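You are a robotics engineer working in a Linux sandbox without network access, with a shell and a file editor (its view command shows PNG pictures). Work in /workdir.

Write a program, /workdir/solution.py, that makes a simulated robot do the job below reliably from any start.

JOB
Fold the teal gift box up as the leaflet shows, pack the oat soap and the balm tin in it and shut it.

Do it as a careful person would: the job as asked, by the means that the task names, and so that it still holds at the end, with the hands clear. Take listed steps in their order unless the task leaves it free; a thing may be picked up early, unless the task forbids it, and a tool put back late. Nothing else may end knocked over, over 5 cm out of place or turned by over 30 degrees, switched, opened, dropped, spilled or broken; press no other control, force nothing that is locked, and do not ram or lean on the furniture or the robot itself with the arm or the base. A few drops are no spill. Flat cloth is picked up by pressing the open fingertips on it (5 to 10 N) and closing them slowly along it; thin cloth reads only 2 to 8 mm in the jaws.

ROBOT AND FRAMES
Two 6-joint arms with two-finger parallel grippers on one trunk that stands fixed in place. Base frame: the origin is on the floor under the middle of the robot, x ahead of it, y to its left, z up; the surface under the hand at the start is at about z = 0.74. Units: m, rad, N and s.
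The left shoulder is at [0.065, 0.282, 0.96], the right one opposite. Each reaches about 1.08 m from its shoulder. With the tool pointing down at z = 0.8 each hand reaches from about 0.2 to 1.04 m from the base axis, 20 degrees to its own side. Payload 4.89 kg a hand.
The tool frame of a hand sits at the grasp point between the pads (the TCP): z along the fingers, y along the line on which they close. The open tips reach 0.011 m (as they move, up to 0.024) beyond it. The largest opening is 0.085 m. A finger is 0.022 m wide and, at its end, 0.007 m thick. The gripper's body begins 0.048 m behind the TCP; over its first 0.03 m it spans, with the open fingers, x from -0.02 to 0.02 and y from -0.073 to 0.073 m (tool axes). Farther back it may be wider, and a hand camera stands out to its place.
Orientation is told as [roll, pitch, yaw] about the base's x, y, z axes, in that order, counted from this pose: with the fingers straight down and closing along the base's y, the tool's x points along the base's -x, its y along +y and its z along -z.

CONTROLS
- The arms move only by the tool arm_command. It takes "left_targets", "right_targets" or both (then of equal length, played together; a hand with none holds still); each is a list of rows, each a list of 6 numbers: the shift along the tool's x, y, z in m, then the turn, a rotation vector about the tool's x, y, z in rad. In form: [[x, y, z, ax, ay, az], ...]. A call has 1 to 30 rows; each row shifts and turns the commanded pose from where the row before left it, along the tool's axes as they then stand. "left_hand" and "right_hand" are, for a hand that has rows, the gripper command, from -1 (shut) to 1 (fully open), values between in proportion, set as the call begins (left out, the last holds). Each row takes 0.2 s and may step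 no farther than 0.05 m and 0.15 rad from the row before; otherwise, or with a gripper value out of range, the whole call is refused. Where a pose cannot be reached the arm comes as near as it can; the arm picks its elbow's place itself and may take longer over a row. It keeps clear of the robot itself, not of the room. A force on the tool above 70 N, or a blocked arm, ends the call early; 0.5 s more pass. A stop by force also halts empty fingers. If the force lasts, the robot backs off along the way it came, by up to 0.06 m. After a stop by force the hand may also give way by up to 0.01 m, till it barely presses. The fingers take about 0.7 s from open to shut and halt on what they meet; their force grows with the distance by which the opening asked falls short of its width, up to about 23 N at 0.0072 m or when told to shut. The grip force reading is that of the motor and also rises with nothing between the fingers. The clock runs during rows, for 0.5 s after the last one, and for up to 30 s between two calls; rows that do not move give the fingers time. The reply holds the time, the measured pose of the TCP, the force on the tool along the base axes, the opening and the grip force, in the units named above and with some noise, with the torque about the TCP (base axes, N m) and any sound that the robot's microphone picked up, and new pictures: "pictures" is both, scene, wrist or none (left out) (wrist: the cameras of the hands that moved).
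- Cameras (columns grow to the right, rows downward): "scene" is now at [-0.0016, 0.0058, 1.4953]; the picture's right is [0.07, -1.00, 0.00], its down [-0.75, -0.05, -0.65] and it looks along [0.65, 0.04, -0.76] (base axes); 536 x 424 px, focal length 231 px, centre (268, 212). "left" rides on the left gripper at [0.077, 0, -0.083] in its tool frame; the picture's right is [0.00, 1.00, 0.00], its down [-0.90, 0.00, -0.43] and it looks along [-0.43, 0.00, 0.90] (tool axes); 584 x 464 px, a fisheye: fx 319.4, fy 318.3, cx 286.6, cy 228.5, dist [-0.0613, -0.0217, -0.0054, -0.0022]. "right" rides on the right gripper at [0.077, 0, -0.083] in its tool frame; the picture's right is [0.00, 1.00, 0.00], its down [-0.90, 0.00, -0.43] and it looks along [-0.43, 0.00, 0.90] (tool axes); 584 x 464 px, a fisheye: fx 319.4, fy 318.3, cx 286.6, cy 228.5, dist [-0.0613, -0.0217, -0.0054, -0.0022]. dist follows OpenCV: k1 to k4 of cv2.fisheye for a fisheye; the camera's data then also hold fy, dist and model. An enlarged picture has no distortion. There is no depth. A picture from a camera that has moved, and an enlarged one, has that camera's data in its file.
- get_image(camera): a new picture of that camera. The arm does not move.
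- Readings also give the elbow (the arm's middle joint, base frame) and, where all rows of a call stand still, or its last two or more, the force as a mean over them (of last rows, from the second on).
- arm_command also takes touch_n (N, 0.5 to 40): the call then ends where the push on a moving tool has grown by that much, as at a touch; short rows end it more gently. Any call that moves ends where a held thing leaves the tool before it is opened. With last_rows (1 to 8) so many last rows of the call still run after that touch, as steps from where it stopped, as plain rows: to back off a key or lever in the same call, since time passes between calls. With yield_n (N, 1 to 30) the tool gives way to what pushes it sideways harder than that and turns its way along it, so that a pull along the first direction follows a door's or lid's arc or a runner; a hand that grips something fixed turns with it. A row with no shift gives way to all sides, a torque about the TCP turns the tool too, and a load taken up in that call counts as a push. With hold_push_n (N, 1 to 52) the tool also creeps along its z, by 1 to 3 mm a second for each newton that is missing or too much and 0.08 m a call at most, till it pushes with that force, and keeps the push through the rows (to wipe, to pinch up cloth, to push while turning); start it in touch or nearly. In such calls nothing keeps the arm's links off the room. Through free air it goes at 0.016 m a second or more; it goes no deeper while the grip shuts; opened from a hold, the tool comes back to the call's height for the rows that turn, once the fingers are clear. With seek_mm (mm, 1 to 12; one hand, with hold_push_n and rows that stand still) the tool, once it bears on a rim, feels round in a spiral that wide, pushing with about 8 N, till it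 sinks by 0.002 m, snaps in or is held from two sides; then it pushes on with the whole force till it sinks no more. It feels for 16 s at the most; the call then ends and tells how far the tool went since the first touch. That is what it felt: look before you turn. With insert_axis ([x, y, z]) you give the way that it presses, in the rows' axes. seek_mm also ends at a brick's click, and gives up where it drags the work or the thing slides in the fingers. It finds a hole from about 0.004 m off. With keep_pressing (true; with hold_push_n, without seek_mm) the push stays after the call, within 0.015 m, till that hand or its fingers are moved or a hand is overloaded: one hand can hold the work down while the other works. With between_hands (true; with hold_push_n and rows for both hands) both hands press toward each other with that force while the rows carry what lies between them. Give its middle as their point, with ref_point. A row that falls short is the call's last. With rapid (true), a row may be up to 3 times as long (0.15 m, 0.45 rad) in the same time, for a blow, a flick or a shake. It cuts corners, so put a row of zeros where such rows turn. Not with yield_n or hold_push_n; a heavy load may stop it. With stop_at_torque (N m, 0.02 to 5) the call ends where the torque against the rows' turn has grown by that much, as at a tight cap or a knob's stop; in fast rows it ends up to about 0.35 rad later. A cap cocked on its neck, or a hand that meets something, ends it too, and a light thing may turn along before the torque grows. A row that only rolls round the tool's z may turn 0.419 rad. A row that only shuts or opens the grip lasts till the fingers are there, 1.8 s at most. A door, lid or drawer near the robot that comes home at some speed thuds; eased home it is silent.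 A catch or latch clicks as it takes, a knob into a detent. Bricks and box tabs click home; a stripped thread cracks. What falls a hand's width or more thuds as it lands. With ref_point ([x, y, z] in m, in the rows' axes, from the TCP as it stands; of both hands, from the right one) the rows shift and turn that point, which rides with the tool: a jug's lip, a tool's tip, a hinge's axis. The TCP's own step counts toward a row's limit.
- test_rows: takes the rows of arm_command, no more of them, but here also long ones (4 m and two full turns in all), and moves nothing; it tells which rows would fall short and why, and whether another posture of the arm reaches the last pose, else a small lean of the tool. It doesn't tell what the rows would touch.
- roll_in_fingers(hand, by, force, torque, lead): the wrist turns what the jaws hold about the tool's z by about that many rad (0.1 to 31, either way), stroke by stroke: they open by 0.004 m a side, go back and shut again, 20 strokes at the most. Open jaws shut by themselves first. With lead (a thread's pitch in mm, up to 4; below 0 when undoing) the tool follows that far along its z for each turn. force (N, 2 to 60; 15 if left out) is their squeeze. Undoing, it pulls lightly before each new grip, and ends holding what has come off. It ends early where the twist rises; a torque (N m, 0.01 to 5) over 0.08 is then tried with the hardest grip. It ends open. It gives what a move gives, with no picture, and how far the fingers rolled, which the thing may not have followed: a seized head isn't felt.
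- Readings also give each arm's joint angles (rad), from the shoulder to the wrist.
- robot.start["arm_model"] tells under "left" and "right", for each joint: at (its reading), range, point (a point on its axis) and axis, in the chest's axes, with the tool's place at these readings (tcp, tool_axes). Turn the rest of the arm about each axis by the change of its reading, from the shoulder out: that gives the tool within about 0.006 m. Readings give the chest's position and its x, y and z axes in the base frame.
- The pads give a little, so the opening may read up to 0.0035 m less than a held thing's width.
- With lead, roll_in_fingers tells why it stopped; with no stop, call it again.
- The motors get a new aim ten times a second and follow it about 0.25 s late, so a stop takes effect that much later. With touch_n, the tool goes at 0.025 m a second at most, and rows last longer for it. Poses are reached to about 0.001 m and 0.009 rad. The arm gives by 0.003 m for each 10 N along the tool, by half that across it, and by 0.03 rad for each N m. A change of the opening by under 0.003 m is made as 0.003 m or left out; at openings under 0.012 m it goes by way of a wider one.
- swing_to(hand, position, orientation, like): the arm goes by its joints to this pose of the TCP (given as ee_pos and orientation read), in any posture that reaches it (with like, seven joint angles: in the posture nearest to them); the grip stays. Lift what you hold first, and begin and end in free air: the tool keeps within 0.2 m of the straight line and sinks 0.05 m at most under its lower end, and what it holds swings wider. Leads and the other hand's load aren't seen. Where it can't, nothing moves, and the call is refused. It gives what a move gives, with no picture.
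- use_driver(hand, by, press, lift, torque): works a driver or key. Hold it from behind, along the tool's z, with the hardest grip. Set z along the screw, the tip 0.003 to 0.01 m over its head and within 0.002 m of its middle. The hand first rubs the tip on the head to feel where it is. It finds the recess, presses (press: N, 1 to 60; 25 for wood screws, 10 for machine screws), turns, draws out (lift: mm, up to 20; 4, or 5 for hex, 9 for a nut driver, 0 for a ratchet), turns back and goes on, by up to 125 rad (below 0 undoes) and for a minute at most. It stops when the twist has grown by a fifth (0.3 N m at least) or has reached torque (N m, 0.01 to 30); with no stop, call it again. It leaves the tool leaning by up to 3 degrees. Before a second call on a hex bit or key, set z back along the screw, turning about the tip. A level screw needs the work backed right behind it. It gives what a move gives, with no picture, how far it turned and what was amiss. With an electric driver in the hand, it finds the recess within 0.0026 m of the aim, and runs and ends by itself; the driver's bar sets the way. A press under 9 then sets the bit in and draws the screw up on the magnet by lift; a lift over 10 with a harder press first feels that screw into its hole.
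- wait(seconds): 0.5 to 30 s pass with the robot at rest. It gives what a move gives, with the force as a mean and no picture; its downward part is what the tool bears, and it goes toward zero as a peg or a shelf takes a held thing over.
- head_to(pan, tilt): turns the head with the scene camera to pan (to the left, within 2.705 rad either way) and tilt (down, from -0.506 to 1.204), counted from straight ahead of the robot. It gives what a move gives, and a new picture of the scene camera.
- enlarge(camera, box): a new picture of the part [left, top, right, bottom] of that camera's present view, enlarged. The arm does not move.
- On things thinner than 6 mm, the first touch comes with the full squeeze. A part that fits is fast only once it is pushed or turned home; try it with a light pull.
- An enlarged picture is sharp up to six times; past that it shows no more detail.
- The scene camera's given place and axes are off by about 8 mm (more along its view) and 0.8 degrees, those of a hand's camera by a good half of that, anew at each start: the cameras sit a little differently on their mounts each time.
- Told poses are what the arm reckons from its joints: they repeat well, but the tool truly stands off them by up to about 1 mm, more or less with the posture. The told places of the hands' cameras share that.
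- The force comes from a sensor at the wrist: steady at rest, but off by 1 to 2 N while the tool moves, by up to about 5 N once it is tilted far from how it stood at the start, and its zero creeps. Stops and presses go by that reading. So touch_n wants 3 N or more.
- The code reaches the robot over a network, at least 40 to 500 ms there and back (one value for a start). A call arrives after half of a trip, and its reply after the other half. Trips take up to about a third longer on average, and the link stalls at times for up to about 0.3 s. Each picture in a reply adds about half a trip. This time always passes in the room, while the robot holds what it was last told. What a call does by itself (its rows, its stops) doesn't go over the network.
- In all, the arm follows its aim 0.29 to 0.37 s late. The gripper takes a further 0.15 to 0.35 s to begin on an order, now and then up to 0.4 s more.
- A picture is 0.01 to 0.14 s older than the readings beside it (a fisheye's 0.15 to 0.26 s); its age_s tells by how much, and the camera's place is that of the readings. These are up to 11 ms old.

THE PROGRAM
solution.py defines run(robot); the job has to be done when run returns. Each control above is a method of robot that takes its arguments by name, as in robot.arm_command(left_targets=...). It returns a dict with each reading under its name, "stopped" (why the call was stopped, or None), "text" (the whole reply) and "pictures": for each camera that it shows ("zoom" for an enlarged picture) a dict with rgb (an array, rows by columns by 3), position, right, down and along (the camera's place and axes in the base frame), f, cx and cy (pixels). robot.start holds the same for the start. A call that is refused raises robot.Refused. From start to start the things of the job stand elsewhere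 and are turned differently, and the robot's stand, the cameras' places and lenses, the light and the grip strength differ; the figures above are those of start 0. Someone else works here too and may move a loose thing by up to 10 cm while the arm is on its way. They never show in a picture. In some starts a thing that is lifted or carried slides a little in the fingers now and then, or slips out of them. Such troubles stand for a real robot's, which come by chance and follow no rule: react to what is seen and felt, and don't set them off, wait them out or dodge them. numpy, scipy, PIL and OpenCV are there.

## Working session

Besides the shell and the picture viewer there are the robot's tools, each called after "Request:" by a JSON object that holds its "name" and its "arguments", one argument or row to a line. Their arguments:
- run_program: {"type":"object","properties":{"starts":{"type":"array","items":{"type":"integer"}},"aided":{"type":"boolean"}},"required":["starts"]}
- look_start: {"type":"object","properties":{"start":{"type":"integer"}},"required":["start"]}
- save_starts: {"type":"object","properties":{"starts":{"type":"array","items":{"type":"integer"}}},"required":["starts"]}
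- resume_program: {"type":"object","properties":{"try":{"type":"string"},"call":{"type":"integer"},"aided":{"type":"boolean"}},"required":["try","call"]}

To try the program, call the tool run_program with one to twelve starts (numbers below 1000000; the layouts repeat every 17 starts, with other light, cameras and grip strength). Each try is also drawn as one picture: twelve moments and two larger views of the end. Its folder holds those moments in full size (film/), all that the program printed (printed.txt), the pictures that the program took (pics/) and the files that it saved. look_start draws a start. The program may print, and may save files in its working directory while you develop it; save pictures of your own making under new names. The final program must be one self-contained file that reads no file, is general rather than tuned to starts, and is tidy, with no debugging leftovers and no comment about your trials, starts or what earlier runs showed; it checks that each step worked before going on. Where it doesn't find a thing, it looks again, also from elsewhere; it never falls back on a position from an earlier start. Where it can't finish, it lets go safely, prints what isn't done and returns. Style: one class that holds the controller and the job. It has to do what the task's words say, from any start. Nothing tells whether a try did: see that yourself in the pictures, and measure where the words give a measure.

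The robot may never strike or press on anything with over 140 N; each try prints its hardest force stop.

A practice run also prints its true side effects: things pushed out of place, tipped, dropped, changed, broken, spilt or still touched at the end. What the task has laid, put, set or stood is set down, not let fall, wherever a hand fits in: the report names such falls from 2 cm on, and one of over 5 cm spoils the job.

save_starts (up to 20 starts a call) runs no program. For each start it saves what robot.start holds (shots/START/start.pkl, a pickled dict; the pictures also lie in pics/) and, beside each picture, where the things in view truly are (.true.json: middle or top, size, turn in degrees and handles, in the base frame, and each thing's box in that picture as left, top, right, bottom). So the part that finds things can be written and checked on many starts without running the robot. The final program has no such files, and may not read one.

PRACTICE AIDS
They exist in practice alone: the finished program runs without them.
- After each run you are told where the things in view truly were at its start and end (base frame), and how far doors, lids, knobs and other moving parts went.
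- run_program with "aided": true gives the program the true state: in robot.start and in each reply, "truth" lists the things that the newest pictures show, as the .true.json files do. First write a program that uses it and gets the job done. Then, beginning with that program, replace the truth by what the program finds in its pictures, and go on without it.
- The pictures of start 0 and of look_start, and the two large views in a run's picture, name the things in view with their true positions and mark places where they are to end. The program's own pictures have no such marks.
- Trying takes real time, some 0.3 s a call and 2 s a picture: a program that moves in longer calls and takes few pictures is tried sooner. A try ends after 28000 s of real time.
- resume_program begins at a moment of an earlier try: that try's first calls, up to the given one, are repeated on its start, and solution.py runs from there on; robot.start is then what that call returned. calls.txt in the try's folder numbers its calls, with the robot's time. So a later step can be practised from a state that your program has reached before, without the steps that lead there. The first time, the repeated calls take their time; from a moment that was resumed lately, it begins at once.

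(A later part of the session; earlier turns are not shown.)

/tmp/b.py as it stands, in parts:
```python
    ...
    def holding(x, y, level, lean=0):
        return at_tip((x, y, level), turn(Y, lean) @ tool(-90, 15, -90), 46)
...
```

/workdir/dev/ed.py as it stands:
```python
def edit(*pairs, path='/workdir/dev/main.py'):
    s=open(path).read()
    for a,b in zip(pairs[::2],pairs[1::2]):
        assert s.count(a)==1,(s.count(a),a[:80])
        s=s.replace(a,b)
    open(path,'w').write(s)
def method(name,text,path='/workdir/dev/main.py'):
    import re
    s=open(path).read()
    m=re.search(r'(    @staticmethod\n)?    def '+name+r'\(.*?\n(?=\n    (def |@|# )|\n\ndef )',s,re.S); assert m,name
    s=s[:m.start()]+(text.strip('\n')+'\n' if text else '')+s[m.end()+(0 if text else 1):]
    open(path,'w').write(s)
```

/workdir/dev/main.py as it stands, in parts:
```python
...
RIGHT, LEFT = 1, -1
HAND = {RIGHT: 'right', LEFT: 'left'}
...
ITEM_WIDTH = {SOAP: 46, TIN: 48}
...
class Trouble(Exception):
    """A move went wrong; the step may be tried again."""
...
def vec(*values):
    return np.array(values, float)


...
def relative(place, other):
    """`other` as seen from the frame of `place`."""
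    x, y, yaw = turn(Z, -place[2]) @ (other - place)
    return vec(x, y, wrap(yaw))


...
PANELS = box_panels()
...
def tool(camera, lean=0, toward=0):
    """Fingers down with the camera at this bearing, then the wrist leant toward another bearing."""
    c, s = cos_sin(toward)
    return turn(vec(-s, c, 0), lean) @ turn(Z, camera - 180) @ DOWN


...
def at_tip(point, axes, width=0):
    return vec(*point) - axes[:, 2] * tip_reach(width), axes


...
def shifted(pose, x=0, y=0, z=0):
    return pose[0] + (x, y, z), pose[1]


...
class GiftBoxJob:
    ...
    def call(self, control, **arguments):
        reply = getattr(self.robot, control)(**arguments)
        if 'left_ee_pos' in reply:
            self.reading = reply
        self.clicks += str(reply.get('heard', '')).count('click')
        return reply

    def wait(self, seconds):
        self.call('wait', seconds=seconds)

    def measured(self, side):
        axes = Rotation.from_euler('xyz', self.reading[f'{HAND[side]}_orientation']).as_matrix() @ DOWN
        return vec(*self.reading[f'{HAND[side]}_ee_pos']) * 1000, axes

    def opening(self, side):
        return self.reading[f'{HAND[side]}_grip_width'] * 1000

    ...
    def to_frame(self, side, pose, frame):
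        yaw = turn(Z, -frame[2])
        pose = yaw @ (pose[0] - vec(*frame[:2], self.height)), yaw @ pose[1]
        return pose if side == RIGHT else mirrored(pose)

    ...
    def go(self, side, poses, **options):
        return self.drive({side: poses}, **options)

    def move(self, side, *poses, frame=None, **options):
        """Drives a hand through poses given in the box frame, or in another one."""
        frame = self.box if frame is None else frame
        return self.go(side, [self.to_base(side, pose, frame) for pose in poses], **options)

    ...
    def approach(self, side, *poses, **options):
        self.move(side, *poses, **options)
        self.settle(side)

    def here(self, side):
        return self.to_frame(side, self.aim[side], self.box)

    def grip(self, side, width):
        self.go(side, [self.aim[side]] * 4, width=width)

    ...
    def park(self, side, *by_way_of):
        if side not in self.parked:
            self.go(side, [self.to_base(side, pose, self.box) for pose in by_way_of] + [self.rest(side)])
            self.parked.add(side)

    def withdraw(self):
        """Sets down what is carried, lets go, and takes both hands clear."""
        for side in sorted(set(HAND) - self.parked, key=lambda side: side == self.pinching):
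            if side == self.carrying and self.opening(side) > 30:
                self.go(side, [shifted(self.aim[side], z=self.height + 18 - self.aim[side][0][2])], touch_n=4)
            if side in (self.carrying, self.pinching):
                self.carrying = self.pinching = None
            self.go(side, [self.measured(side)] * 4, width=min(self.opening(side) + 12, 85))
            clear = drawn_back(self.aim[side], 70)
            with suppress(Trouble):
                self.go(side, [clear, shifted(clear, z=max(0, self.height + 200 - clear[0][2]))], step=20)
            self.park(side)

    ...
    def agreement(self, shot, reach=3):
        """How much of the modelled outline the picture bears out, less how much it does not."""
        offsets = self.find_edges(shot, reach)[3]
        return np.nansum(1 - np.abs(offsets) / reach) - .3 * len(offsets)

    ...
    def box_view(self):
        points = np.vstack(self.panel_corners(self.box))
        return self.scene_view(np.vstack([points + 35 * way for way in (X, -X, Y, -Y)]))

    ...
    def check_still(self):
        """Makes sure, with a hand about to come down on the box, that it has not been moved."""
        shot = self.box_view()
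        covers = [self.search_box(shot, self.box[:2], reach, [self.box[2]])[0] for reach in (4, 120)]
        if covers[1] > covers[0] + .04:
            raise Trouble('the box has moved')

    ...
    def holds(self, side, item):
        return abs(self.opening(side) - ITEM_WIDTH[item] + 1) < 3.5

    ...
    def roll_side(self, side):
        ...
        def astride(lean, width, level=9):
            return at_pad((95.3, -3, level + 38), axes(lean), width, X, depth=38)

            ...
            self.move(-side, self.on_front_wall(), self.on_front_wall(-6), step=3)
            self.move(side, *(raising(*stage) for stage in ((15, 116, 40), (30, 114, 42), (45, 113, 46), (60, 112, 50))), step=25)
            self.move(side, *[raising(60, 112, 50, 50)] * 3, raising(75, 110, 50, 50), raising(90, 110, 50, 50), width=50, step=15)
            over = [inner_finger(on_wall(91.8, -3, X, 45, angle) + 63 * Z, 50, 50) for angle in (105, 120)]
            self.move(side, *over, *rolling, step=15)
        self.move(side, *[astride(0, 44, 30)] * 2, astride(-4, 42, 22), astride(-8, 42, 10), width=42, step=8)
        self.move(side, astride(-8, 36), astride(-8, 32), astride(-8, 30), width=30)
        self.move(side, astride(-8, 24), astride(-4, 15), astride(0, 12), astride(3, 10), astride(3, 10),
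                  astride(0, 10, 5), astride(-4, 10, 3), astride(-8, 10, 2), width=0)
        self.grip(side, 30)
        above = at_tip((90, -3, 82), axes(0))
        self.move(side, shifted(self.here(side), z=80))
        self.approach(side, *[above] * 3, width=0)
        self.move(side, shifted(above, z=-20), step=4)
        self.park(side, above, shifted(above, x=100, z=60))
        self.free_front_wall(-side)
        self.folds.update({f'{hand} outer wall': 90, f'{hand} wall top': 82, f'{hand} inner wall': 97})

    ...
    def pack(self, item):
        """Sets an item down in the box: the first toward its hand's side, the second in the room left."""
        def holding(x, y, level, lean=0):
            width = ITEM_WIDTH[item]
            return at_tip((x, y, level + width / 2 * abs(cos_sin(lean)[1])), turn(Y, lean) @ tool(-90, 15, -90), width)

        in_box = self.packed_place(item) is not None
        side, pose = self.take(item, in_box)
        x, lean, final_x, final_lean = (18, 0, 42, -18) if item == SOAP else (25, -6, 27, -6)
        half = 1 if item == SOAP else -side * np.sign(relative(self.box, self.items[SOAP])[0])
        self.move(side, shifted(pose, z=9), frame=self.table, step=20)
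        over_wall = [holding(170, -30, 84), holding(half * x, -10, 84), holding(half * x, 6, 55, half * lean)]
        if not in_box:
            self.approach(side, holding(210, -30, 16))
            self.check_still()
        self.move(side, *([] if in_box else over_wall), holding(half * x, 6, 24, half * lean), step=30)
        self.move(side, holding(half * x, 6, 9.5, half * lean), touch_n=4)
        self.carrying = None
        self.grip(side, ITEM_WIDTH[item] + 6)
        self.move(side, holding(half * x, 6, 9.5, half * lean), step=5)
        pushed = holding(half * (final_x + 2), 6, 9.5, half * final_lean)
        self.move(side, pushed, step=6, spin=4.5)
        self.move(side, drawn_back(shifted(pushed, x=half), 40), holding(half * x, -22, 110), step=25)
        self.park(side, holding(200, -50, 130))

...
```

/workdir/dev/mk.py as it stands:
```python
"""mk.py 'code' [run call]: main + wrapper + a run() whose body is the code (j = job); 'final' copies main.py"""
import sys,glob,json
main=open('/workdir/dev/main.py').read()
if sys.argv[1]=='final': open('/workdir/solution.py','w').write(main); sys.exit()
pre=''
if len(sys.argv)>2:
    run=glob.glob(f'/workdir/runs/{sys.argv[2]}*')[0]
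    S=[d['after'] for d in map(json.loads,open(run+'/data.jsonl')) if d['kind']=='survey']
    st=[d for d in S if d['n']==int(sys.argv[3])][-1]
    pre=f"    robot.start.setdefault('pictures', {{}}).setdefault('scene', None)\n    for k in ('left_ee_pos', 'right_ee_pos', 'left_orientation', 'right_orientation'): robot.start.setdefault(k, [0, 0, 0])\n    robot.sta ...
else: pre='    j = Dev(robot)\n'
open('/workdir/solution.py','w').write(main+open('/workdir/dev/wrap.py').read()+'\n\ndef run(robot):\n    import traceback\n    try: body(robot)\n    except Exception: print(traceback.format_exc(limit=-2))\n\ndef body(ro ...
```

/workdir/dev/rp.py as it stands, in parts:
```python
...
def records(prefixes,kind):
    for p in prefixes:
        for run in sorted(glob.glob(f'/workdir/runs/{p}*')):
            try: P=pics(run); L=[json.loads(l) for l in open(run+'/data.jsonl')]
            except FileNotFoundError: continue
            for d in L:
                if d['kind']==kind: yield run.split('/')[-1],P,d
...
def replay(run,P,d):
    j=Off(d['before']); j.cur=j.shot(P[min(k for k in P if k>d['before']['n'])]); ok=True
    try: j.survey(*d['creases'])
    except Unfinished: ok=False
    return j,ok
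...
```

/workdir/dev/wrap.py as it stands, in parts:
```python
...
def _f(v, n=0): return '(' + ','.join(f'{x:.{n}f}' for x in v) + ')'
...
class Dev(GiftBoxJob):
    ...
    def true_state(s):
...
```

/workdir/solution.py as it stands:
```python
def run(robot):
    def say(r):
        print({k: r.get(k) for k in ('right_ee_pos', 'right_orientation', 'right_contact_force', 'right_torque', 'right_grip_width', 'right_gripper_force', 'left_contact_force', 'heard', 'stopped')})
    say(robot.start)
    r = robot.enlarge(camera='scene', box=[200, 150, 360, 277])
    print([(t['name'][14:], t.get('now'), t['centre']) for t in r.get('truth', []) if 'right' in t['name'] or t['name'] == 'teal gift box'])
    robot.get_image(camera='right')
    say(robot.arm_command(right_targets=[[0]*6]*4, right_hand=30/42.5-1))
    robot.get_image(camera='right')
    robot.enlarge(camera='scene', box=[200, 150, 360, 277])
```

View /workdir/pics/s.png

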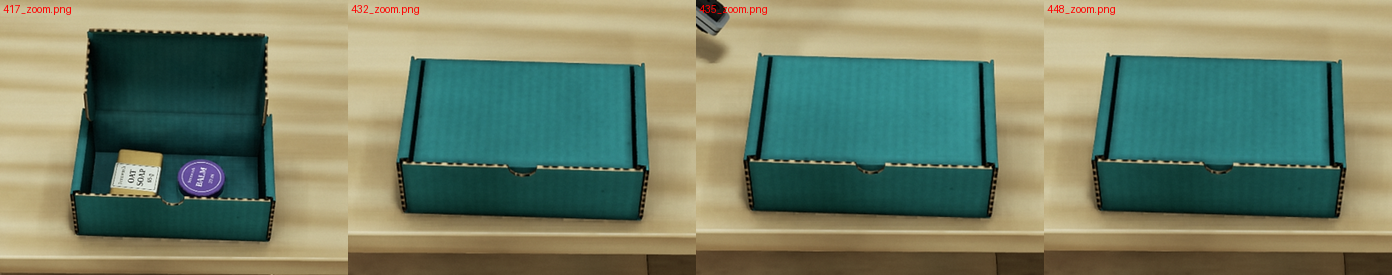

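```bash
cd /workdir/runs; for r in 048* 049* 050* 053* 054*; do echo -n "$r "; grep "shut_lid" $r/log.txt | grep " R " | tail -3 | head -1 | awk '{printf "%s %s %s %s | ", $3,$5,$7,$9}'; grep SURVEY $r/log.txt | tail -1 | grep -o "lid=[0-9/]*\|agree [0-9-]*" | tr '\n' ' '; echo; done; grep -h "SPOT.*\(left\|right\) 0" 049*/log.txt | grep -o "err (.*" | tr '\n' ' ' | cut -c1-900; grep -h " pack:" 049*/log.txt | grep -v "w5[0-9]" | awk '{print $3,$5,$7,$9}' | grep -E ",3[0-9]\) " | head -20
```

```text
048_start34 shut_lid:1094 (-25,53,238) (-0.4,0.6,0.2) (-1,1,0) | lid=92 agree 148 
048_start36 shut_lid:1094 (-25,53,237) (-0.0,0.3,-0.2) (0,-1,0) | lid=91 agree 147 
048_start37 shut_lid:1094 (-25,53,238) (0.4,0.8,0.1) (-0,-0,0) | lid=91 agree 164 
048_start39 shut_lid:1094 (-25,52,238) (-0.2,-0.1,0.1) (-0,-0,-1) | lid=93 agree 98 
048_start40 shut_lid:1094 (-25,52,238) (-0.3,-0.3,0.4) (-0,-0,-1) | lid=97 agree 128 
048_start41 agree 268 
049_start41 shut_lid:1090 (-25,54,238) (-0.2,1.1,0.9) (0,0,0) | lid=94 agree 131 
049_start42 shut_lid:1090 (-24,53,238) (1.0,0.6,0.1) (-1,0,2) | lid=92 agree 198 
049_start44 shut_lid:1090 (-25,53,238) (-0.4,0.6,0.4) (-1,1,0) | lid=92 agree 158 
049_start45 shut_lid:1090 (-24,54,238) (0.8,0.9,0.0) (-1,0,0) | lid=92 agree 168 
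049_start46 shut_lid:1090 (-25,54,238) (-0.0,1.3,0.1) (1,-0,0) | lid=91 agree 182 
049_start47 shut_lid:1090 (-25,52,237) (-0.0,-0.4,-0.4) (-1,-1,0) | lid=91 agree 184 
049_start48 shut_lid:1090 (-25,52,238) (-0.1,-0.6,0.1) (1,1,0) | lid=90 agree 160 
049_start49 shut_lid:1090 (-26,53,238) (-1.1,0.2,-0.0) (0,-0,2) | lid=95 agree 159 
050_start51 shut_lid:1090 (-25,53,238) (-0.3,0.6,0.6) (-0,-0,0) | lid=92 agree 157 
050_start53 agree 336 
050_start56 agree 246 
053_start68 shut_lid:1106 (-26,52,238) (-0.8,-0.4,0.3) (1,1,0) | lid=94 agree 118 
053_start70 shut_lid:1106 (-25,52,238) (-0.1,-0.6,0.3) (1,-1,0) | lid=100 agree 93 
053_start73 agree 255 
054_start73 shut_lid:1111 (-26,52,237) (-0.7,-1.1,-0.1) (0,0,0) | lid=94 agree 153 
err (0.7,0.8) 0 err (1.7,0.8) 0 err (1.7,0.8) 0 err (0.6,-0.2) 60 err (1.6,0.8) 60 err (1.6,0.8) 61 err (1.6,1.8) 61 err (1.6,1.8) 60 err (1.7,-0.2) 0 err (0.6,0.8) 60 err (1.1,-1.8) 1 err (1.1,-0.8) -1 err (2.1,-1.8) -1 err (1.1,-0.8) -1 err (1.1,-0.8) -2 err (0.0,1.2) -31 err (0.0,1.2) -31 err (0.0,1.2) -32 err (2.1,0.2) -2 err (-1.0,0.2) -32 err (3.4,0.2) 1 err (3.4,0.2) -1 err (3.4,0.2) -1 err (2.1,1.2) -59 err (2.1,1.2) -59 err (1.1,1.2) -58 err (2.4,0.2) 1 err (1.1,0.2) -58 err (3.1,1.2) 0 err (1.1,-2.8) 0 err (0.1,-2.8) 0 err (1.8,0.2) 34 err (0.8,0.2) 34 err (1.8,0.2) 34 err (1.1,-3.8) -2 err (-1.2,-0.8) 34 err (-0.0,-1.2) 0 err (-0.0,-1.2) 0 err (-0.0,-1.2) 0 err (-1.1,-0.2) 51 err (-1.1,0.8) 51 err (-1.1,0.8) 55 err (-0.0,-1.2) 2 err (-0.1,-0.2) 55 err (-0.9,-1.0) 0 err (-0.9,1.0) 0 err (-0.9,0.0) 0 err (-0.9,1.0) 82 err (-0.9,1.0) 82 err (0.1,1.0) 81 err (-0.9,1.0) 0 err (-0.9
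pack:1014 (-376,130,37) (0.1,-0.6,-0.3) (-1,-0,-1)
pack:1015 (-209,-36,37) (1.1,-0.7,0.1) (-1,0,-0)
pack:1019 (-18,1,31) (-0.1,0.5,1.1) (-1,-0,1)
pack:1014 (441,22,36) (-0.4,-0.1,-0.7) (-0,-0,0)
pack:1015 (209,-36,36) (-0.9,-0.1,-0.4) (-1,-0,0)
pack:1019 (23,1,33) (-0.1,0.3,0.7) (-0,-0,1)
pack:1014 (-455,144,37) (-0.2,0.3,0.0) (0,1,-2)
pack:1015 (-210,-35,36) (-0.0,0.8,-0.8) (-1,-0,-1)
pack:1019 (-18,0,31) (0.2,-0.4,0.6) (0,0,1)
pack:1014 (371,86,36) (0.1,-0.0,-0.3) (1,0,-0)
pack:1015 (209,-35,36) (-0.8,0.8,-0.5) (1,0,0)
pack:1019 (23,0,34) (0.1,-0.2,1.3) (1,0,0)
pack:1014 (-379,151,37) (0.0,-0.0,-0.1) (-0,-1,0)
pack:1015 (-210,-35,36) (0.2,0.2,-0.8) (-1,-0,0)
pack:1019 (-18,1,31) (0.1,0.3,0.7) (-1,0,2)
pack:1014 (443,15,37) (-0.7,0.1,0.1) (0,1,-0)
pack:1015 (210,-35,36) (-0.4,0.2,-0.3) (0,1,-0)
pack:1019 (23,1,33) (0.1,0.2,0.7) (0,2,2)
pack:1014 (-464,-12,36) (-0.2,-0.4,-0.3) (-0,-0,-1)
pack:1015 (-210,-36,37) (0.2,-0.5,0.2) (-0,0,-1)
```

```bash
cd /workdir/runs; for r in 048* 049* 050*51 053* 054*; do echo -n "$r "; grep "shut_lid" $r/log.txt | grep " R " | awk '{print $3,$5,$7,$9}' | grep -E "\(-?[0-9]+,-?[0-9]+,(8|9|10)[0-9]\)" | awk '{printf "%s %s %s | ", $2,$3,$4}'; echo; done
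```

```text
048_start34 (-25,-27,108) (0.4,-0.9,1.5) (-1,0,3) | (-25,-36,91) (0.4,-1.0,1.5) (-0,2,3) | 
048_start36 (-25,-26,108) (-0.3,-0.3,0.9) (0,-1,3) | (-25,-35,91) (0.1,0.2,1.4) (1,-0,3) | 
048_start37 (-25,-27,108) (0.2,-1.1,1.5) (-0,0,3) | (-25,-35,91) (0.1,0.1,1.3) (1,2,3) | 
048_start39 (-25,-26,108) (0.4,0.1,0.8) (-0,-1,2) | (-24,-34,90) (0.6,1.0,0.3) (-0,-0,2) | 
048_start40 (-26,-26,108) (-1.0,0.3,1.3) (0,-1,3) | (-25,-35,91) (-0.3,0.4,1.3) (1,-1,2) | 
048_start41 
049_start41 (-26,-26,107) (-0.7,-0.1,0.4) (1,-0,3) | (-25,-34,90) (-0.2,1.0,0.9) (1,0,3) | 
049_start42 (-25,-26,109) (-0.3,0.6,1.7) (-0,1,4) | (-25,-34,91) (-0.1,0.9,1.4) (-0,0,5) | 
049_start44 (-25,-26,108) (-0.1,-0.3,0.9) (-1,-0,4) | (-25,-35,90) (0.2,-0.0,0.3) (-1,1,2) | 
049_start45 (-26,-27,108) (-0.8,-0.6,0.9) (-0,-0,4) | (-25,-35,90) (-0.2,0.2,0.9) (-0,-0,4) | 
049_start46 (-25,-26,108) (-0.4,-0.2,1.1) (0,-1,3) | (-25,-35,90) (0.2,0.2,0.8) (0,-1,3) | 
049_start47 (-25,-26,109) (-0.1,-0.3,1.7) (1,-1,4) | (-24,-35,91) (0.5,0.2,1.4) (0,1,3) | 
049_start48 (-25,-25,108) (-0.1,0.6,1.3) (1,1,4) | (-24,-34,90) (0.7,0.9,0.1) (1,1,3) | 
049_start49 (-24,-27,108) (0.7,-0.4,1.1) (-1,-1,4) | (-24,-35,90) (0.9,0.1,0.6) (-0,-0,5) | 
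050_start51 (-24,-26,108) (0.5,0.1,0.7) (-0,-1,4) | (-25,-27,107) (-0.1,-1.2,0.1) (-1,-1,1) | (-26,-33,96) (-0.6,2.2,6.1) (-0,4,12) | (-24,-26,106) (0.5,-0.2,-0.6) (-0,-1,1) | (-25,-33,96) (-0.1,2.4,6.5) (-1,3,14) | (-25,-27,106) (-0.2,-0.6,-1.1) (-1,-0,1) | (-26,-33,96) (-1.1,2.5,6.4) (-1,4,15) | 
053_start68 (-24,-26,108) (0.7,-0.0,1.6) (-1,-2,4) | (-24,-27,107) (0.6,-0.6,0.2) (0,0,0) | (-25,-35,90) (-0.2,-0.2,0.4) (1,-0,3) | 
053_start70 (-25,-27,108) (-0.0,-0.9,1.2) (1,-0,3) | (-25,-35,90) (0.1,0.0,0.8) (1,0,2) | 
053_start73 
054_start73 (-25,-26,109) (0.3,0.2,1.8) (0,0,4) | (-25,-35,90) (0.4,0.4,0.6) (0,0,4) | 
```

```bash
cd /workdir/dev; cat > /tmp/e2.py <<'EOF'
import sys; sys.path.insert(0,'/workdir/dev')
from ed import *
edit('''    def withdraw(self):
        """Sets down what is carried, lets go, and takes both hands clear."""
        for side in sorted(set(HAND) - self.parked, key=lambda side: side == self.pinching):
            if side == self.carrying and self.opening(side) > 30:
                self.go(side, [shifted(self.aim[side], z=self.height + 18 - self.aim[side][0][2])], touch_n=4)
''','''    def set_down(self, side):
        """Lowers what is carried till it rests; from high over the box it goes to the table beside it."""
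        (x, y, level), axes = self.here(side)
        if level > 55:
            self.move(side, *((vec(*point), axes) for point in ((x, y, 120), (230, -30, 120), (230, -30, 50))))
        self.go(side, [shifted(self.aim[side], z=self.height + 18 - self.aim[side][0][2])], touch_n=4)

    def withdraw(self):
        """Sets down what is carried, lets go, and takes both hands clear."""
        for side in sorted(set(HAND) - self.parked, key=lambda side: side == self.pinching):
            if side == self.carrying and any(self.holds(side, item) for item in ITEM_WIDTH):
                self.set_down(side)
''',
'''holding(170, -30, 84), holding(half * x, -10, 84)''','''holding(170, -30, 94), holding(half * x, -10, 94)''',
'''            self.approach(side, holding(210, -30, 16))
            self.check_still()
''','''            self.approach(side, holding(210, -30, 16))
            if self.move(side, holding(210, -30, 10), touch_n=4):
                raise Trouble(f'the {item} has slid down in the fingers')
            self.check_still()
''',
'''astride(-8, 10, 2), width=0)
        self.grip(side, 30)
''','''astride(-8, 10, 2), width=0)
        self.move(side, astride(-5, 10, 7))
        self.grip(side, 30)
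''')
EOF
python3 /tmp/e2.py; cat rp.py
```

```text
"""offline replay of surveys / spots"""
import glob, json, sys, numpy as np, cv2, importlib
import main as M
from main import *
from vis import load
exec(open('wrap.py').read())
def pics(run):
    calls=[int(l.split()[0]) for l in open(run+'/calls.txt') if l.split()[-1] in('head_to','enlarge','get_image')]
    files=[f for f in sorted(glob.glob(run+'/pics/*.png')) if '/000_' not in f and f.split('/')[-1][0].isdigit()]
    return dict(zip(calls[-len(files):],files))
def records(prefixes,kind):
    for p in prefixes:
        for run in sorted(glob.glob(f'/workdir/runs/{p}*')):
            try: P=pics(run); L=[json.loads(l) for l in open(run+'/data.jsonl')]
            except FileNotFoundError: continue
            for d in L:
                if d['kind']==kind: yield run.split('/')[-1],P,d
class Off(GiftBoxJob):
    def __init__(s,st=None):
        s.camera_error={k:np.zeros(6) for k in('scene','left','right')}; s.items={}; s.height=740.; s.table=vec(430,0,-90); s.folds=dict.fromkeys(PANELS,0.)
        if st: Dev.restore(s,st)
    def shot(s,f):
        c=load(f); cam=f.split('_')[-1][:-4].replace('zoom','scene'); return s.picture(cam,{'pictures':{cam:c}})
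    def box_view(s): return s.cur
    def table_view(s): raise Unfinished('wide')
    def wait(s,t): pass
def overlay(j,shot,scale=2,crop=True):
    im=cv2.resize(shot['rgb'],None,fx=scale,fy=scale,interpolation=cv2.INTER_CUBIC)[...,::-1].copy()
    sm,px,nr,off=j.find_edges(shot,3); p=j.project(shot,j.outline(shot,sm)[0])
    for a,o in zip(p,off): cv2.circle(im,tuple(np.int32((a+.5)*scale)),1,(0,0,255) if np.isnan(o) else (0,255,255) if abs(o)>1.2 else (255,255,255),-1)
    lo=np.maximum(np.int32(p.min(0)*scale)-25,0); hi=np.int32(p.max(0)*scale)+25
    return im[lo[1]:hi[1],lo[0]:hi[0]] if crop else im
def tile(ims,cols,out='/workdir/s.png'):
    h=max(i.shape[0] for i in ims); w=max(i.shape[1] for i in ims); W=np.zeros((h*((len(ims)+cols-1)//cols),w*cols,3),np.uint8)
    for k,i in enumerate(ims): W[k//cols*h:k//cols*h+i.shape[0],k%cols*w:k%cols*w+i.shape[1]]=i
    cv2.imwrite(out,W)
def replay(run,P,d):
    j=Off(d['before']); j.cur=j.shot(P[min(k for k in P if k>d['before']['n'])]); ok=True
    try: j.survey(*d['creases'])
    except Unfinished: ok=False
    return j,ok
def line(run,d,j,ok,lim=4):
    t=d['true']; tf=t[1]
    txt=' '.join(f'{"*" if n in d["creases"] else ""}{_short(n)}={a:.0f}/{tf[n]:.0f}' for n,a in j.folds.items() if n in tf and (abs(a-tf[n])>lim*(1 if n in d['creases'] else 3)))
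    return f"{run} {d['after']['n']} {'' if ok else 'FAIL'} {_f(relative(vec(*t[0]),j.box),1)} {txt} a{j.agreement(j.cur):.0f}/{len(j.visible_samples(j.cur))}"
if __name__=='__main__':
    ims=[]; want=[a for a in sys.argv[1:] if ':' in a]
    for run,P,d in records([a.split(':')[0] for a in sys.argv[1:2]] if not want else sorted({a.split(':')[0] for a in want}),'survey'):
        if want and not any(run.startswith(a.split(':')[0]) and int(a.split(':')[1])==d['after']['n'] for a in want): continue
        j,ok=replay(run,P,d); print(line(run,d,j,ok))
        if want: ims.append(overlay(j,j.cur,1.5))
    if ims: tile(ims,min(len(ims),2 if len(ims)<5 else 3))
```

```bash
cd /workdir/dev; cat > /tmp/t.py <<'EOF'
import sys; sys.path.insert(0,'/workdir/dev')
import os; os.chdir('/workdir/dev')
from rp import *
import rp, copy
for run,P,d in records(['048','049','050','053','054'],'survey'):
    if 'lid' not in d['creases']: continue
    out=[]
    for mode in (0,1,2):
        e=copy.deepcopy(d)
        if mode: e['before']['folds'].update({n:90. for n in PANELS if n!='base'})
        if mode==2: e['before']['folds'].update({n:(82. if 'top' in n else 97.) for n in PANELS if 'top' in n or 'inner' in n})
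        j,ok=replay(run,P,e); out.append(f"{ok} lid={j.folds['lid']:.0f} a{j.agreement(j.cur):.0f} {rp._f(relative(vec(*d['true'][0]),j.box),1) if d['true'] else ''}")
    print(run,' | '.join(out))
EOF
python3 /tmp/t.py 2>&1 | tail -30
```

```text
048_start34 True lid=92 a148 (-0.9,0.2,0.5) | True lid=91 a156 (-0.4,0.1,0.6) | True lid=91 a162 (-0.5,0.1,0.6)
048_start36 True lid=91 a147 (1.8,1.7,-0.2) | True lid=91 a161 (1.9,1.6,-0.2) | True lid=91 a173 (2.0,1.6,-0.2)
048_start37 True lid=91 a164 (1.4,1.5,0.1) | True lid=91 a174 (1.5,1.5,0.1) | True lid=91 a177 (1.4,1.5,0.1)
048_start39 True lid=93 a98 (-0.0,1.4,1.0) | True lid=90 a163 (0.4,2.1,-0.1) | True lid=90 a170 (0.4,2.1,-0.1)
048_start40 True lid=97 a128 (1.9,1.3,0.3) | True lid=102 a80 (-1.6,1.3,0.3) | True lid=56 a103 (-1.6,3.1,0.3)
049_start41 True lid=94 a131 (-0.9,1.5,0.4) | True lid=90 a168 (0.1,2.0,0.3) | True lid=90 a157 (0.0,1.9,0.3)
049_start42 True lid=92 a198 (2.6,0.1,-0.6) | True lid=86 a94 (1.1,1.1,-0.6) | True lid=96 a110 (1.0,1.2,-0.6)
049_start44 True lid=92 a158 (0.7,2.1,0.2) | True lid=91 a182 (0.2,2.2,0.2) | True lid=91 a166 (0.2,2.2,0.2)
049_start45 True lid=92 a168 (2.3,0.7,-0.9) | True lid=94 a134 (2.2,3.5,-1.0) | True lid=90 a172 (2.2,3.5,-1.0)
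049_start46 True lid=91 a182 (0.5,-0.0,-0.1) | True lid=94 a144 (0.6,1.7,-0.0) | True lid=94 a151 (0.6,2.0,-0.1)
049_start47 True lid=91 a184 (0.7,0.1,-0.1) | True lid=91 a140 (1.1,0.1,-0.2) | True lid=91 a150 (1.1,0.0,-0.2)
049_start48 True lid=90 a160 (-0.6,2.3,-0.1) | True lid=90 a127 (-1.4,2.3,-0.0) | True lid=90 a150 (-1.3,2.4,-0.1)
049_start49 True lid=95 a159 (1.1,1.6,-0.4) | True lid=91 a161 (0.9,1.9,-0.3) | True lid=91 a169 (0.9,1.6,-0.4)
050_start51 True lid=54 a129 (-0.1,0.4,-0.3) | True lid=96 a130 (0.0,1.5,0.0) | True lid=96 a136 (0.0,1.5,0.2)
050_start51 True lid=81 a128 (-0.1,2.6,0.3) | True lid=85 a110 (0.0,1.2,0.0) | True lid=82 a94 (-0.1,0.0,0.0)
050_start51 True lid=84 a121 (0.3,2.8,0.4) | True lid=92 a142 (-0.2,0.8,0.4) | True lid=92 a136 (-0.2,0.8,0.5)
050_start51 True lid=92 a157 (0.8,0.0,0.3) | True lid=82 a117 (0.3,0.0,0.3) | True lid=82 a120 (0.3,0.0,0.4)
053_start68 True lid=58 a143 (-0.6,0.3,0.3) | True lid=76 a116 (0.3,0.9,0.4) | True lid=77 a116 (0.1,0.7,0.4)
053_start68 True lid=94 a118 (-0.6,0.4,0.5) | True lid=90 a144 (0.2,1.3,0.4) | True lid=90 a140 (0.2,1.3,0.4)
053_start70 True lid=0 a79 (2.3,2.9,0.2) | False lid=90 a-105 (2.3,15.8,0.1) | False lid=90 a-108 (2.4,16.1,-0.0)
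053_start70 True lid=100 a93 (-0.5,0.2,0.2) | True lid=91 a139 (-0.4,0.4,0.2) | True lid=91 a147 (-0.4,0.4,0.2)
054_start73 True lid=94 a153 (-0.2,1.9,0.6) | True lid=94 a137 (-0.7,2.0,0.7) | True lid=94 a167 (-0.5,1.9,0.6)
```

```bash
cd /workdir/dev; grep -n "def set_down" -A22 main.py; grep -n "has slid down" -B4 -A4 main.py; grep -n "astride(-5, 10, 7)" main.py; python3 mk.py "j.run()"; python3 -c "import ast;ast.parse(open('/workdir/solution.py').read())"
```

```text
335:    def set_down(self, side):
336-        """Lowers what is carried till it rests; from high over the box it goes to the table beside it."""
337-        (x, y, level), axes = self.here(side)
338-        if level > 55:
339-            self.move(side, *((vec(*point), axes) for point in ((x, y, 120), (230, -30, 120), (230, -30, 50))))
340-        self.go(side, [shifted(self.aim[side], z=self.height + 18 - self.aim[side][0][2])], touch_n=4)
341-
342-    def withdraw(self):
343-        """Sets down what is carried, lets go, and takes both hands clear."""
344-        for side in sorted(set(HAND) - self.parked, key=lambda side: side == self.pinching):
345-            if side == self.carrying and any(self.holds(side, item) for item in ITEM_WIDTH):
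346-                self.set_down(side)
347-            if side in (self.carrying, self.pinching):
348-                self.carrying = self.pinching = None
349-            self.go(side, [self.measured(side)] * 4, width=min(self.opening(side) + 12, 85))
350-            clear = drawn_back(self.aim[side], 70)
351-            with suppress(Trouble):
352-                self.go(side, [clear, shifted(clear, z=max(0, self.height + 200 - clear[0][2]))], step=20)
353-            self.park(side)
354-
355-    # Seeing
356-
357-    def picture(self, camera, reply):
1043-        over_wall = [holding(170, -30, 94), holding(half * x, -10, 94), holding(half * x, 6, 55, half * lean)]
1044-        if not in_box:
1045-            self.approach(side, holding(210, -30, 16))
1046-            if self.move(side, holding(210, -30, 10), touch_n=4):
1047:                raise Trouble(f'the {item} has slid down in the fingers')
1048-            self.check_still()
1049-        self.move(side, *([] if in_box else over_wall), holding(half * x, 6, 24, half * lean), step=30)
1050-        self.move(side, holding(half * x, 6, 9.5, half * lean), touch_n=4)
1051-        self.carrying = None
1002:        self.move(side, astride(-5, 10, 7))
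```

Request:
{"name": "run_program", "arguments": {
  "starts": [102,107],
  "aided": true
}}

```text
start 102: the program ran to its end; ended at 876 s after 391 calls; force stops 0; side effects: none; picture: runs/060_start102/film.png
truly, at the start (base frame, m): teal gift box middle [0.635, 0.048, 0.741], turned -76.0 degrees; oat soap middle [0.715, 0.309, 0.749], turned 82.0 degrees; teal gift box inside top [0.639, 0.049, 0.743], turned -76.0 degrees; balm tin middle [0.594, -0.226, 0.749], turned 32.0 degrees; teal gift box left inner wall middle [0.589, 0.236, 0.741], turned to 0.0 degrees (shut 90.0, open 0.0); teal gift box left wall top middle [0.597, 0.203, 0.741], turned to 0.0 degrees (shut 90.0, open 0.0); teal gift box left outer wall middle [0.606, 0.169, 0.741], turned to -0.0 degrees (shut 90.0, open 0.0); teal gift box right front ear middle [0.581, -0.083, 0.741], turned to -0.0 degrees (shut 90.0, open 0.0); teal gift box left front ear middle [0.527, 0.138, 0.741], turned to -0.0 degrees (shut 90.0, open 0.0); teal gift box right inner wall middle [0.682, -0.141, 0.741], turned to 0.0 degrees (shut 90.0, open 0.0); teal gift box right wall top middle [0.673, -0.108, 0.741], turned to 0.0 degrees (shut 90.0, open 0.0); teal gift box right outer wall middle [0.665, -0.074, 0.741], turned to -0.0 degrees (shut 90.0, open 0.0); teal gift box left back ear middle [0.69, 0.178, 0.741], turned to 0.0 degrees (shut 90.0, open 0.0); teal gift box front wall middle [0.553, 0.027, 0.741], turned to 0.0 degrees (shut 90.0, open 0.0); teal gift box right back ear middle [0.744, -0.043, 0.741], turned to 0.0 degrees (shut 90.0, open 0.0); teal gift box left lid wing middle [0.775, 0.19, 0.741], turned to 0.0 degrees (shut 90.0, open 0.0)
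truly, at the end (base frame, m): teal gift box middle [0.556, 0.001, 0.741], turned -90.0 degrees; oat soap middle [0.565, 0.041, 0.752], turned -5.0 degrees; teal gift box left wall top middle [0.556, 0.092, 0.805], turned to 80.4 degrees (shut 90.0, open 0.0); teal gift box right wall top middle [0.557, -0.089, 0.805], turned to 78.4 degrees (shut 90.0, open 0.0); teal gift box left outer wall middle [0.556, 0.095, 0.773], turned to 89.6 degrees (shut 90.0, open 0.0); teal gift box left front ear middle [0.525, 0.091, 0.772], turned to 89.5 degrees (shut 90.0, open 0.0); teal gift box right front ear middle [0.526, -0.089, 0.772], turned to 89.5 degrees (shut 90.0, open 0.0); teal gift box right outer wall middle [0.557, -0.092, 0.773], turned to 89.7 degrees (shut 90.0, open 0.0); teal gift box left inner wall middle [0.556, 0.088, 0.775], turned to 98.9 degrees (shut 90.0, open 0.0); teal gift box left lid wing middle [0.557, 0.084, 0.779], turned to 89.1 degrees (shut 90.0, open 0.0); teal gift box right inner wall middle [0.557, -0.085, 0.775], turned to 100.8 degrees (shut 90.0, open 0.0); teal gift box right lid wing middle [0.558, -0.081, 0.779], turned to 89.1 degrees (shut 90.0, open 0.0); teal gift box lid middle [0.557, 0.001, 0.802], turned to 91.1 degrees (shut 90.0, open 0.0); teal gift box front wall middle [0.502, 0.001, 0.773], turned to 89.2 degrees (shut 90.0, open 0.0); teal gift box tuck flap middle [0.505, 0.001, 0.772], turned to 88.5 degrees (shut 90.0, open 0.0); teal gift box back wall middle [0.61, 0.002, 0.773], turned to 91.2 degrees (shut 90.0, open 0.0)
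truly, parts that move: teal gift box left inner wall turns from 90 (shut) to 0 (open) degrees: 0 at the start, 0 to 105.3 on the way, 98.9 at the end; teal gift box left wall top turns from 90 (shut) to 0 (open) degrees: 0 at the start, -0.2 to 97.7 on the way, 80.4 at the end; teal gift box left outer wall turns from 90 (shut) to 0 (open) degrees: -0 at the start, -0.4 to 90.4 on the way, 89.6 at the end; teal gift box right front ear turns from 90 (shut) to 0 (open) degrees: -0 at the start, -18.7 to 146.3 on the way, 89.5 at the end; teal gift box left front ear turns from 90 (shut) to 0 (open) degrees: -0 at the start, -18.7 to 146.6 on the way, 89.5 at the end; teal gift box right inner wall turns from 90 (shut) to 0 (open) degrees: 0 at the start, 0 to 101.9 on the way, 100.8 at the end; teal gift box right wall top turns from 90 (shut) to 0 (open) degrees: 0 at the start, -0.1 to 99.5 on the way, 78.4 at the end; teal gift box right outer wall turns from 90 (shut) to 0 (open) degrees: -0 at the start, -0 to 90.4 on the way, 89.7 at the end
The box is folded, packed and shut.

start 107: the program ran to its end; ended at 782 s after 377 calls; force stops 0; side effects: none; picture: runs/060_start107/film.png
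truly, at the start (base frame, m): teal gift box middle [0.708, 0.06, 0.741], turned -96.0 degrees; oat soap middle [0.799, 0.409, 0.749], turned -53.0 degrees; teal gift box inside top [0.712, 0.06, 0.743], turned -96.0 degrees; balm tin middle [0.663, -0.238, 0.749], turned -10.0 degrees; teal gift box right inner wall middle [0.688, -0.133, 0.741], turned to 0.0 degrees (shut 90.0, open 0.0); teal gift box right wall top middle [0.692, -0.099, 0.741], turned to 0.0 degrees (shut 90.0, open 0.0); teal gift box right front ear middle [0.613, -0.045, 0.741], turned to -0.0 degrees (shut 90.0, open 0.0); teal gift box right outer wall middle [0.695, -0.064, 0.741], turned to -0.0 degrees (shut 90.0, open 0.0); teal gift box right back ear middle [0.78, -0.062, 0.741], turned to 0.0 degrees (shut 90.0, open 0.0); teal gift box front wall middle [0.623, 0.069, 0.741], turned to 0.0 degrees (shut 90.0, open 0.0); teal gift box left inner wall middle [0.728, 0.253, 0.741], turned to 0.0 degrees (shut 90.0, open 0.0); teal gift box left wall top middle [0.724, 0.219, 0.741], turned to 0.0 degrees (shut 90.0, open 0.0); teal gift box right lid wing middle [0.866, -0.062, 0.741], turned to 0.0 degrees (shut 90.0, open 0.0); teal gift box left front ear middle [0.636, 0.182, 0.741], turned to -0.0 degrees (shut 90.0, open 0.0); teal gift box left outer wall middle [0.721, 0.184, 0.741], turned to -0.0 degrees (shut 90.0, open 0.0); teal gift box back wall middle [0.793, 0.051, 0.741], turned to -0.0 degrees (shut 90.0, open 0.0)
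truly, at the end (base frame, m): teal gift box middle [0.604, 0.002, 0.741], turned -91.0 degrees; oat soap middle [0.61, 0.042, 0.752], turned -6.0 degrees; teal gift box left wall top middle [0.606, 0.092, 0.805], turned to 81.0 degrees (shut 90.0, open 0.0); teal gift box right wall top middle [0.603, -0.088, 0.805], turned to 79.4 degrees (shut 90.0, open 0.0); teal gift box left outer wall middle [0.606, 0.096, 0.773], turned to 89.6 degrees (shut 90.0, open 0.0); teal gift box right outer wall middle [0.603, -0.091, 0.773], turned to 89.7 degrees (shut 90.0, open 0.0); teal gift box right front ear middle [0.572, -0.087, 0.772], turned to 89.5 degrees (shut 90.0, open 0.0); teal gift box left inner wall middle [0.606, 0.088, 0.775], turned to 98.3 degrees (shut 90.0, open 0.0); teal gift box left lid wing middle [0.607, 0.084, 0.78], turned to 90.3 degrees (shut 90.0, open 0.0); teal gift box right inner wall middle [0.603, -0.084, 0.775], turned to 99.8 degrees (shut 90.0, open 0.0); teal gift box right lid wing middle [0.604, -0.08, 0.78], turned to 89.1 degrees (shut 90.0, open 0.0); teal gift box lid middle [0.605, 0.002, 0.803], turned to 90.6 degrees (shut 90.0, open 0.0); teal gift box tuck flap middle [0.553, 0.003, 0.773], turned to 89.1 degrees (shut 90.0, open 0.0); teal gift box front wall middle [0.55, 0.003, 0.773], turned to 89.2 degrees (shut 90.0, open 0.0); teal gift box back wall middle [0.658, 0.001, 0.773], turned to 91.2 degrees (shut 90.0, open 0.0)
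truly, parts that move: teal gift box right inner wall turns from 90 (shut) to 0 (open) degrees: 0 at the start, 0 to 100.9 on the way, 99.8 at the end; teal gift box right wall top turns from 90 (shut) to 0 (open) degrees: 0 at the start, -0.1 to 99.5 on the way, 79.4 at the end; teal gift box right front ear turns from 90 (shut) to 0 (open) degrees: -0 at the start, -25.4 to 146.7 on the way, 89.5 at the end; teal gift box right outer wall turns from 90 (shut) to 0 (open) degrees: -0 at the start, -0.4 to 90.4 on the way, 89.7 at the end; teal gift box right back ear turns from 90 (shut) to 0 (open) degrees: 0 at the start, -25.4 to 141.8 on the way, 89.5 at the end; teal gift box front wall turns from 90 (shut) to 0 (open) degrees: 0 at the start, 0 to 145.5 on the way, 89.2 at the end; teal gift box left inner wall turns from 90 (shut) to 0 (open) degrees: 0 at the start, 0 to 99.9 on the way, 98.3 at the end; teal gift box left wall top turns from 90 (shut) to 0 (open) degrees: 0 at the start, -0.1 to 98.7 on the way, 81 at the end
The box is folded, packed and shut.
```

```bash
cd /workdir/runs; for r in 060_start102 060_start107 053_start70 049_start45; do echo $r; grep SURVEY $r/log.txt | grep -o "[RL]WT=[0-9]*/[0-9]*" | sed 's/=[0-9]*\//=/' | tr '\n' ' '; echo; done; grep -n "roll_side\|heard" 060_start102/log.txt | tail -15 | cut -c1-120; grep -n "SURVEY" 060_start102/log.txt | tail -8 | cut -c1-60; grep "pack:" 060_start102/log.txt | cut -c1-100 | head -6
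```

```text
060_start102
LWT=80 RWT=78 LWT=80 RWT=78 LWT=80 RWT=78 LWT=80 RWT=78 LWT=80 RWT=78 LWT=80 RWT=78 LWT=80 RWT=78 LWT=80 
060_start107
LWT=81 RWT=79 LWT=81 RWT=79 LWT=81 RWT=79 LWT=81 RWT=79 LWT=81 RWT=79 LWT=81 RWT=79 LWT=81 RWT=79 LWT=81 
053_start70
LWT=80 RWT=82 LWT=80 RWT=82 LWT=80 RWT=82 LWT=80 RWT=82 LWT=80 RWT=82 LWT=80 RWT=82 LWT=80 RWT=82 LWT=80 RWT=82 LWT=81 RWT=82 LWT=81 RWT=82 LWT=81 
049_start45
LWT=82 RWT=81 LWT=82 RWT=81 LWT=82 RWT=81 LWT=82 RWT=81 LWT=82 RWT=81 LWT=82 RWT=81 LWT=82 RWT=81 LWT=82 
222:[265 591s] roll_side:993 L (-51,-55,29) err (0.1,0.3,6.4) F (-2,-5,16) w2.8 
223:[266 594s] roll_side:994 R (173,-3,108) err (-0.3,0.2,0.2) F (-1,1,0) w0.0 
224:[267 596s] roll_side:995 R (131,-3,100) err (-0.1,-0.0,-0.5) F (-1,1,0) w50.0 
225:[268 599s] roll_side:997 R (70,-3,55) err (-0.7,-0.2,1.2) F (-1,1,3) w50.0 
226:[269 603s] roll_side:998 R (76,-3,29) err (-0.3,0.1,-0.2) F (-0,-2,2) w50.0 
227:[271 606s] roll_side:999 R (82,-3,31) err (-0.5,0.5,0.7) F (0,-1,3) w30.4 
228:[271 606s] roll_side:999 R (82,-3,31) err (-0.5,0.5,0.7) F (0,-1,3) w30.4 
229:[272 609s] roll_side:1000 R (89,-2,32) err (-3.6,0.6,6.1) F (-7,-3,11) w12.0 
230:[273 610s] ! heard click, click
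231:[273 610s] roll_side:1002 R (90,-3,33) err (-1.9,-0.1,1.9) F (-6,-2,4) w10.8 
232:[274 612s] roll_side:1003 R (89,-3,33) err (-2.8,-0.2,2.4) F (-1,0,0) w30.0 
233:[275 614s] roll_side:1005 R (96,-3,110) err (4.4,0.3,-0.6) F (-1,-0,1) w30.0 
234:[276 615s] roll_side:1006 R (94,-3,106) err (4.5,0.4,-0.0) F (-1,1,0) w0.0 
235:[278 619s] roll_side:1007 R (90,-3,90) err (-0.2,0.2,4.1) F (1,-2,13) w0.0 
236:[279 621s] roll_side:1008 R (310,-46,199) err (0.0,-0.7,-0.6) F (-1,-0,1) w0.0 
214:[254 568s] SURVEY (1.1,83.1,-1.4) (0.2,1.5,-0.2) FW=89 B
240:[283 628s] SURVEY (-1.5,87.1,-0.4) (0.6,1.5,-0.2) FW=90 
257:[303 667s] SURVEY (-3.0,87.4,-0.5) (0.1,1.8,-0.3) FW=91 
275:[324 698s] SURVEY (-3.0,87.4,-0.5) (0.1,1.8,-0.3) FW=91 
290:[343 749s] SURVEY (-1.3,75.1,-0.2) (0.8,1.5,0.0) FW=90 B
302:[359 796s] SURVEY (-1.2,78.1,-0.5) (0.9,1.5,-0.3) FW=91 
315:[376 838s] SURVEY (-1.6,81.2,-0.3) (0.6,1.6,-0.3) FW=91 
326:[391 876s] SURVEY (-2.1,78.0,1.2) (-0.9,2.4,0.8) FW=91 B
[291 646s] pack:1042 L (-399,151,37) err (0.7,-0.0,-0.2) F (0,0,-0) w46.0 
[292 650s] pack:1045 L (-209,-35,37) err (0.7,1.0,-0.1) F (1,-1,0) w46.0 
[294 652s] pack:1046 L (-209,-36,31) err (0.7,-0.1,0.1) F (1,-1,1) w46.0 
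[296 656s] pack:1049 L (-17,-1,45) err (0.7,-1.2,0.5) F (1,-1,1) w46.0 
[297 657s] pack:1050 L (-18,-1,31) err (0.5,-1.3,0.4) F (1,-2,1) w46.0 
[298 659s] pack:1052 L (-18,-1,31) err (0.5,-1.3,0.5) F (1,-1,2) w52.0 
```

```bash
cd /workdir/dev; cat > /tmp/b.py <<'EOF'
import subprocess
code='''
def say(tag):
    j.box_view(); t = j.true_state()[1]
    print(tag, {k: v for k, v in t.items() if 'top' in k or 'inner' in k or 'outer' in k})
j.parked = {LEFT, RIGHT}; j.call('wait', seconds=.5); j.aim = {s: j.measured(s) for s in HAND}
say('start')
for side, x, stages in ((RIGHT, 90, ((20, 1), (28, 1), (36, 1), (44, 1), (44, 6))), (LEFT, 83, ((12, 1), (20, 1), (28, 1), (36, 1), (44, 6)))):
    above = at_tip((x, -3, 82), tool(-90))
    for force, dwell in stages:
        j.approach(side, shifted(above, 100, 0, 60), above, width=0)
        j.move(side, shifted(above, z=-16 - force * .31), step=4)
        j.wait(dwell); F = j.reading[HAND[side] + '_contact_force']; P = j.to_frame(side, j.measured(side), j.box)[0].round(1)
        j.park(side, above, shifted(above, x=100, z=60))
        say((side, x, force, dwell, F, P.tolist(), j.clicks))
'''
subprocess.run(['python3','mk.py',code.strip(),'060_start102','283'])
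EOF
python3 /tmp/b.py; python3 -c "import ast;ast.parse(open('/workdir/solution.py').read())"
```

```text
(no output)
```

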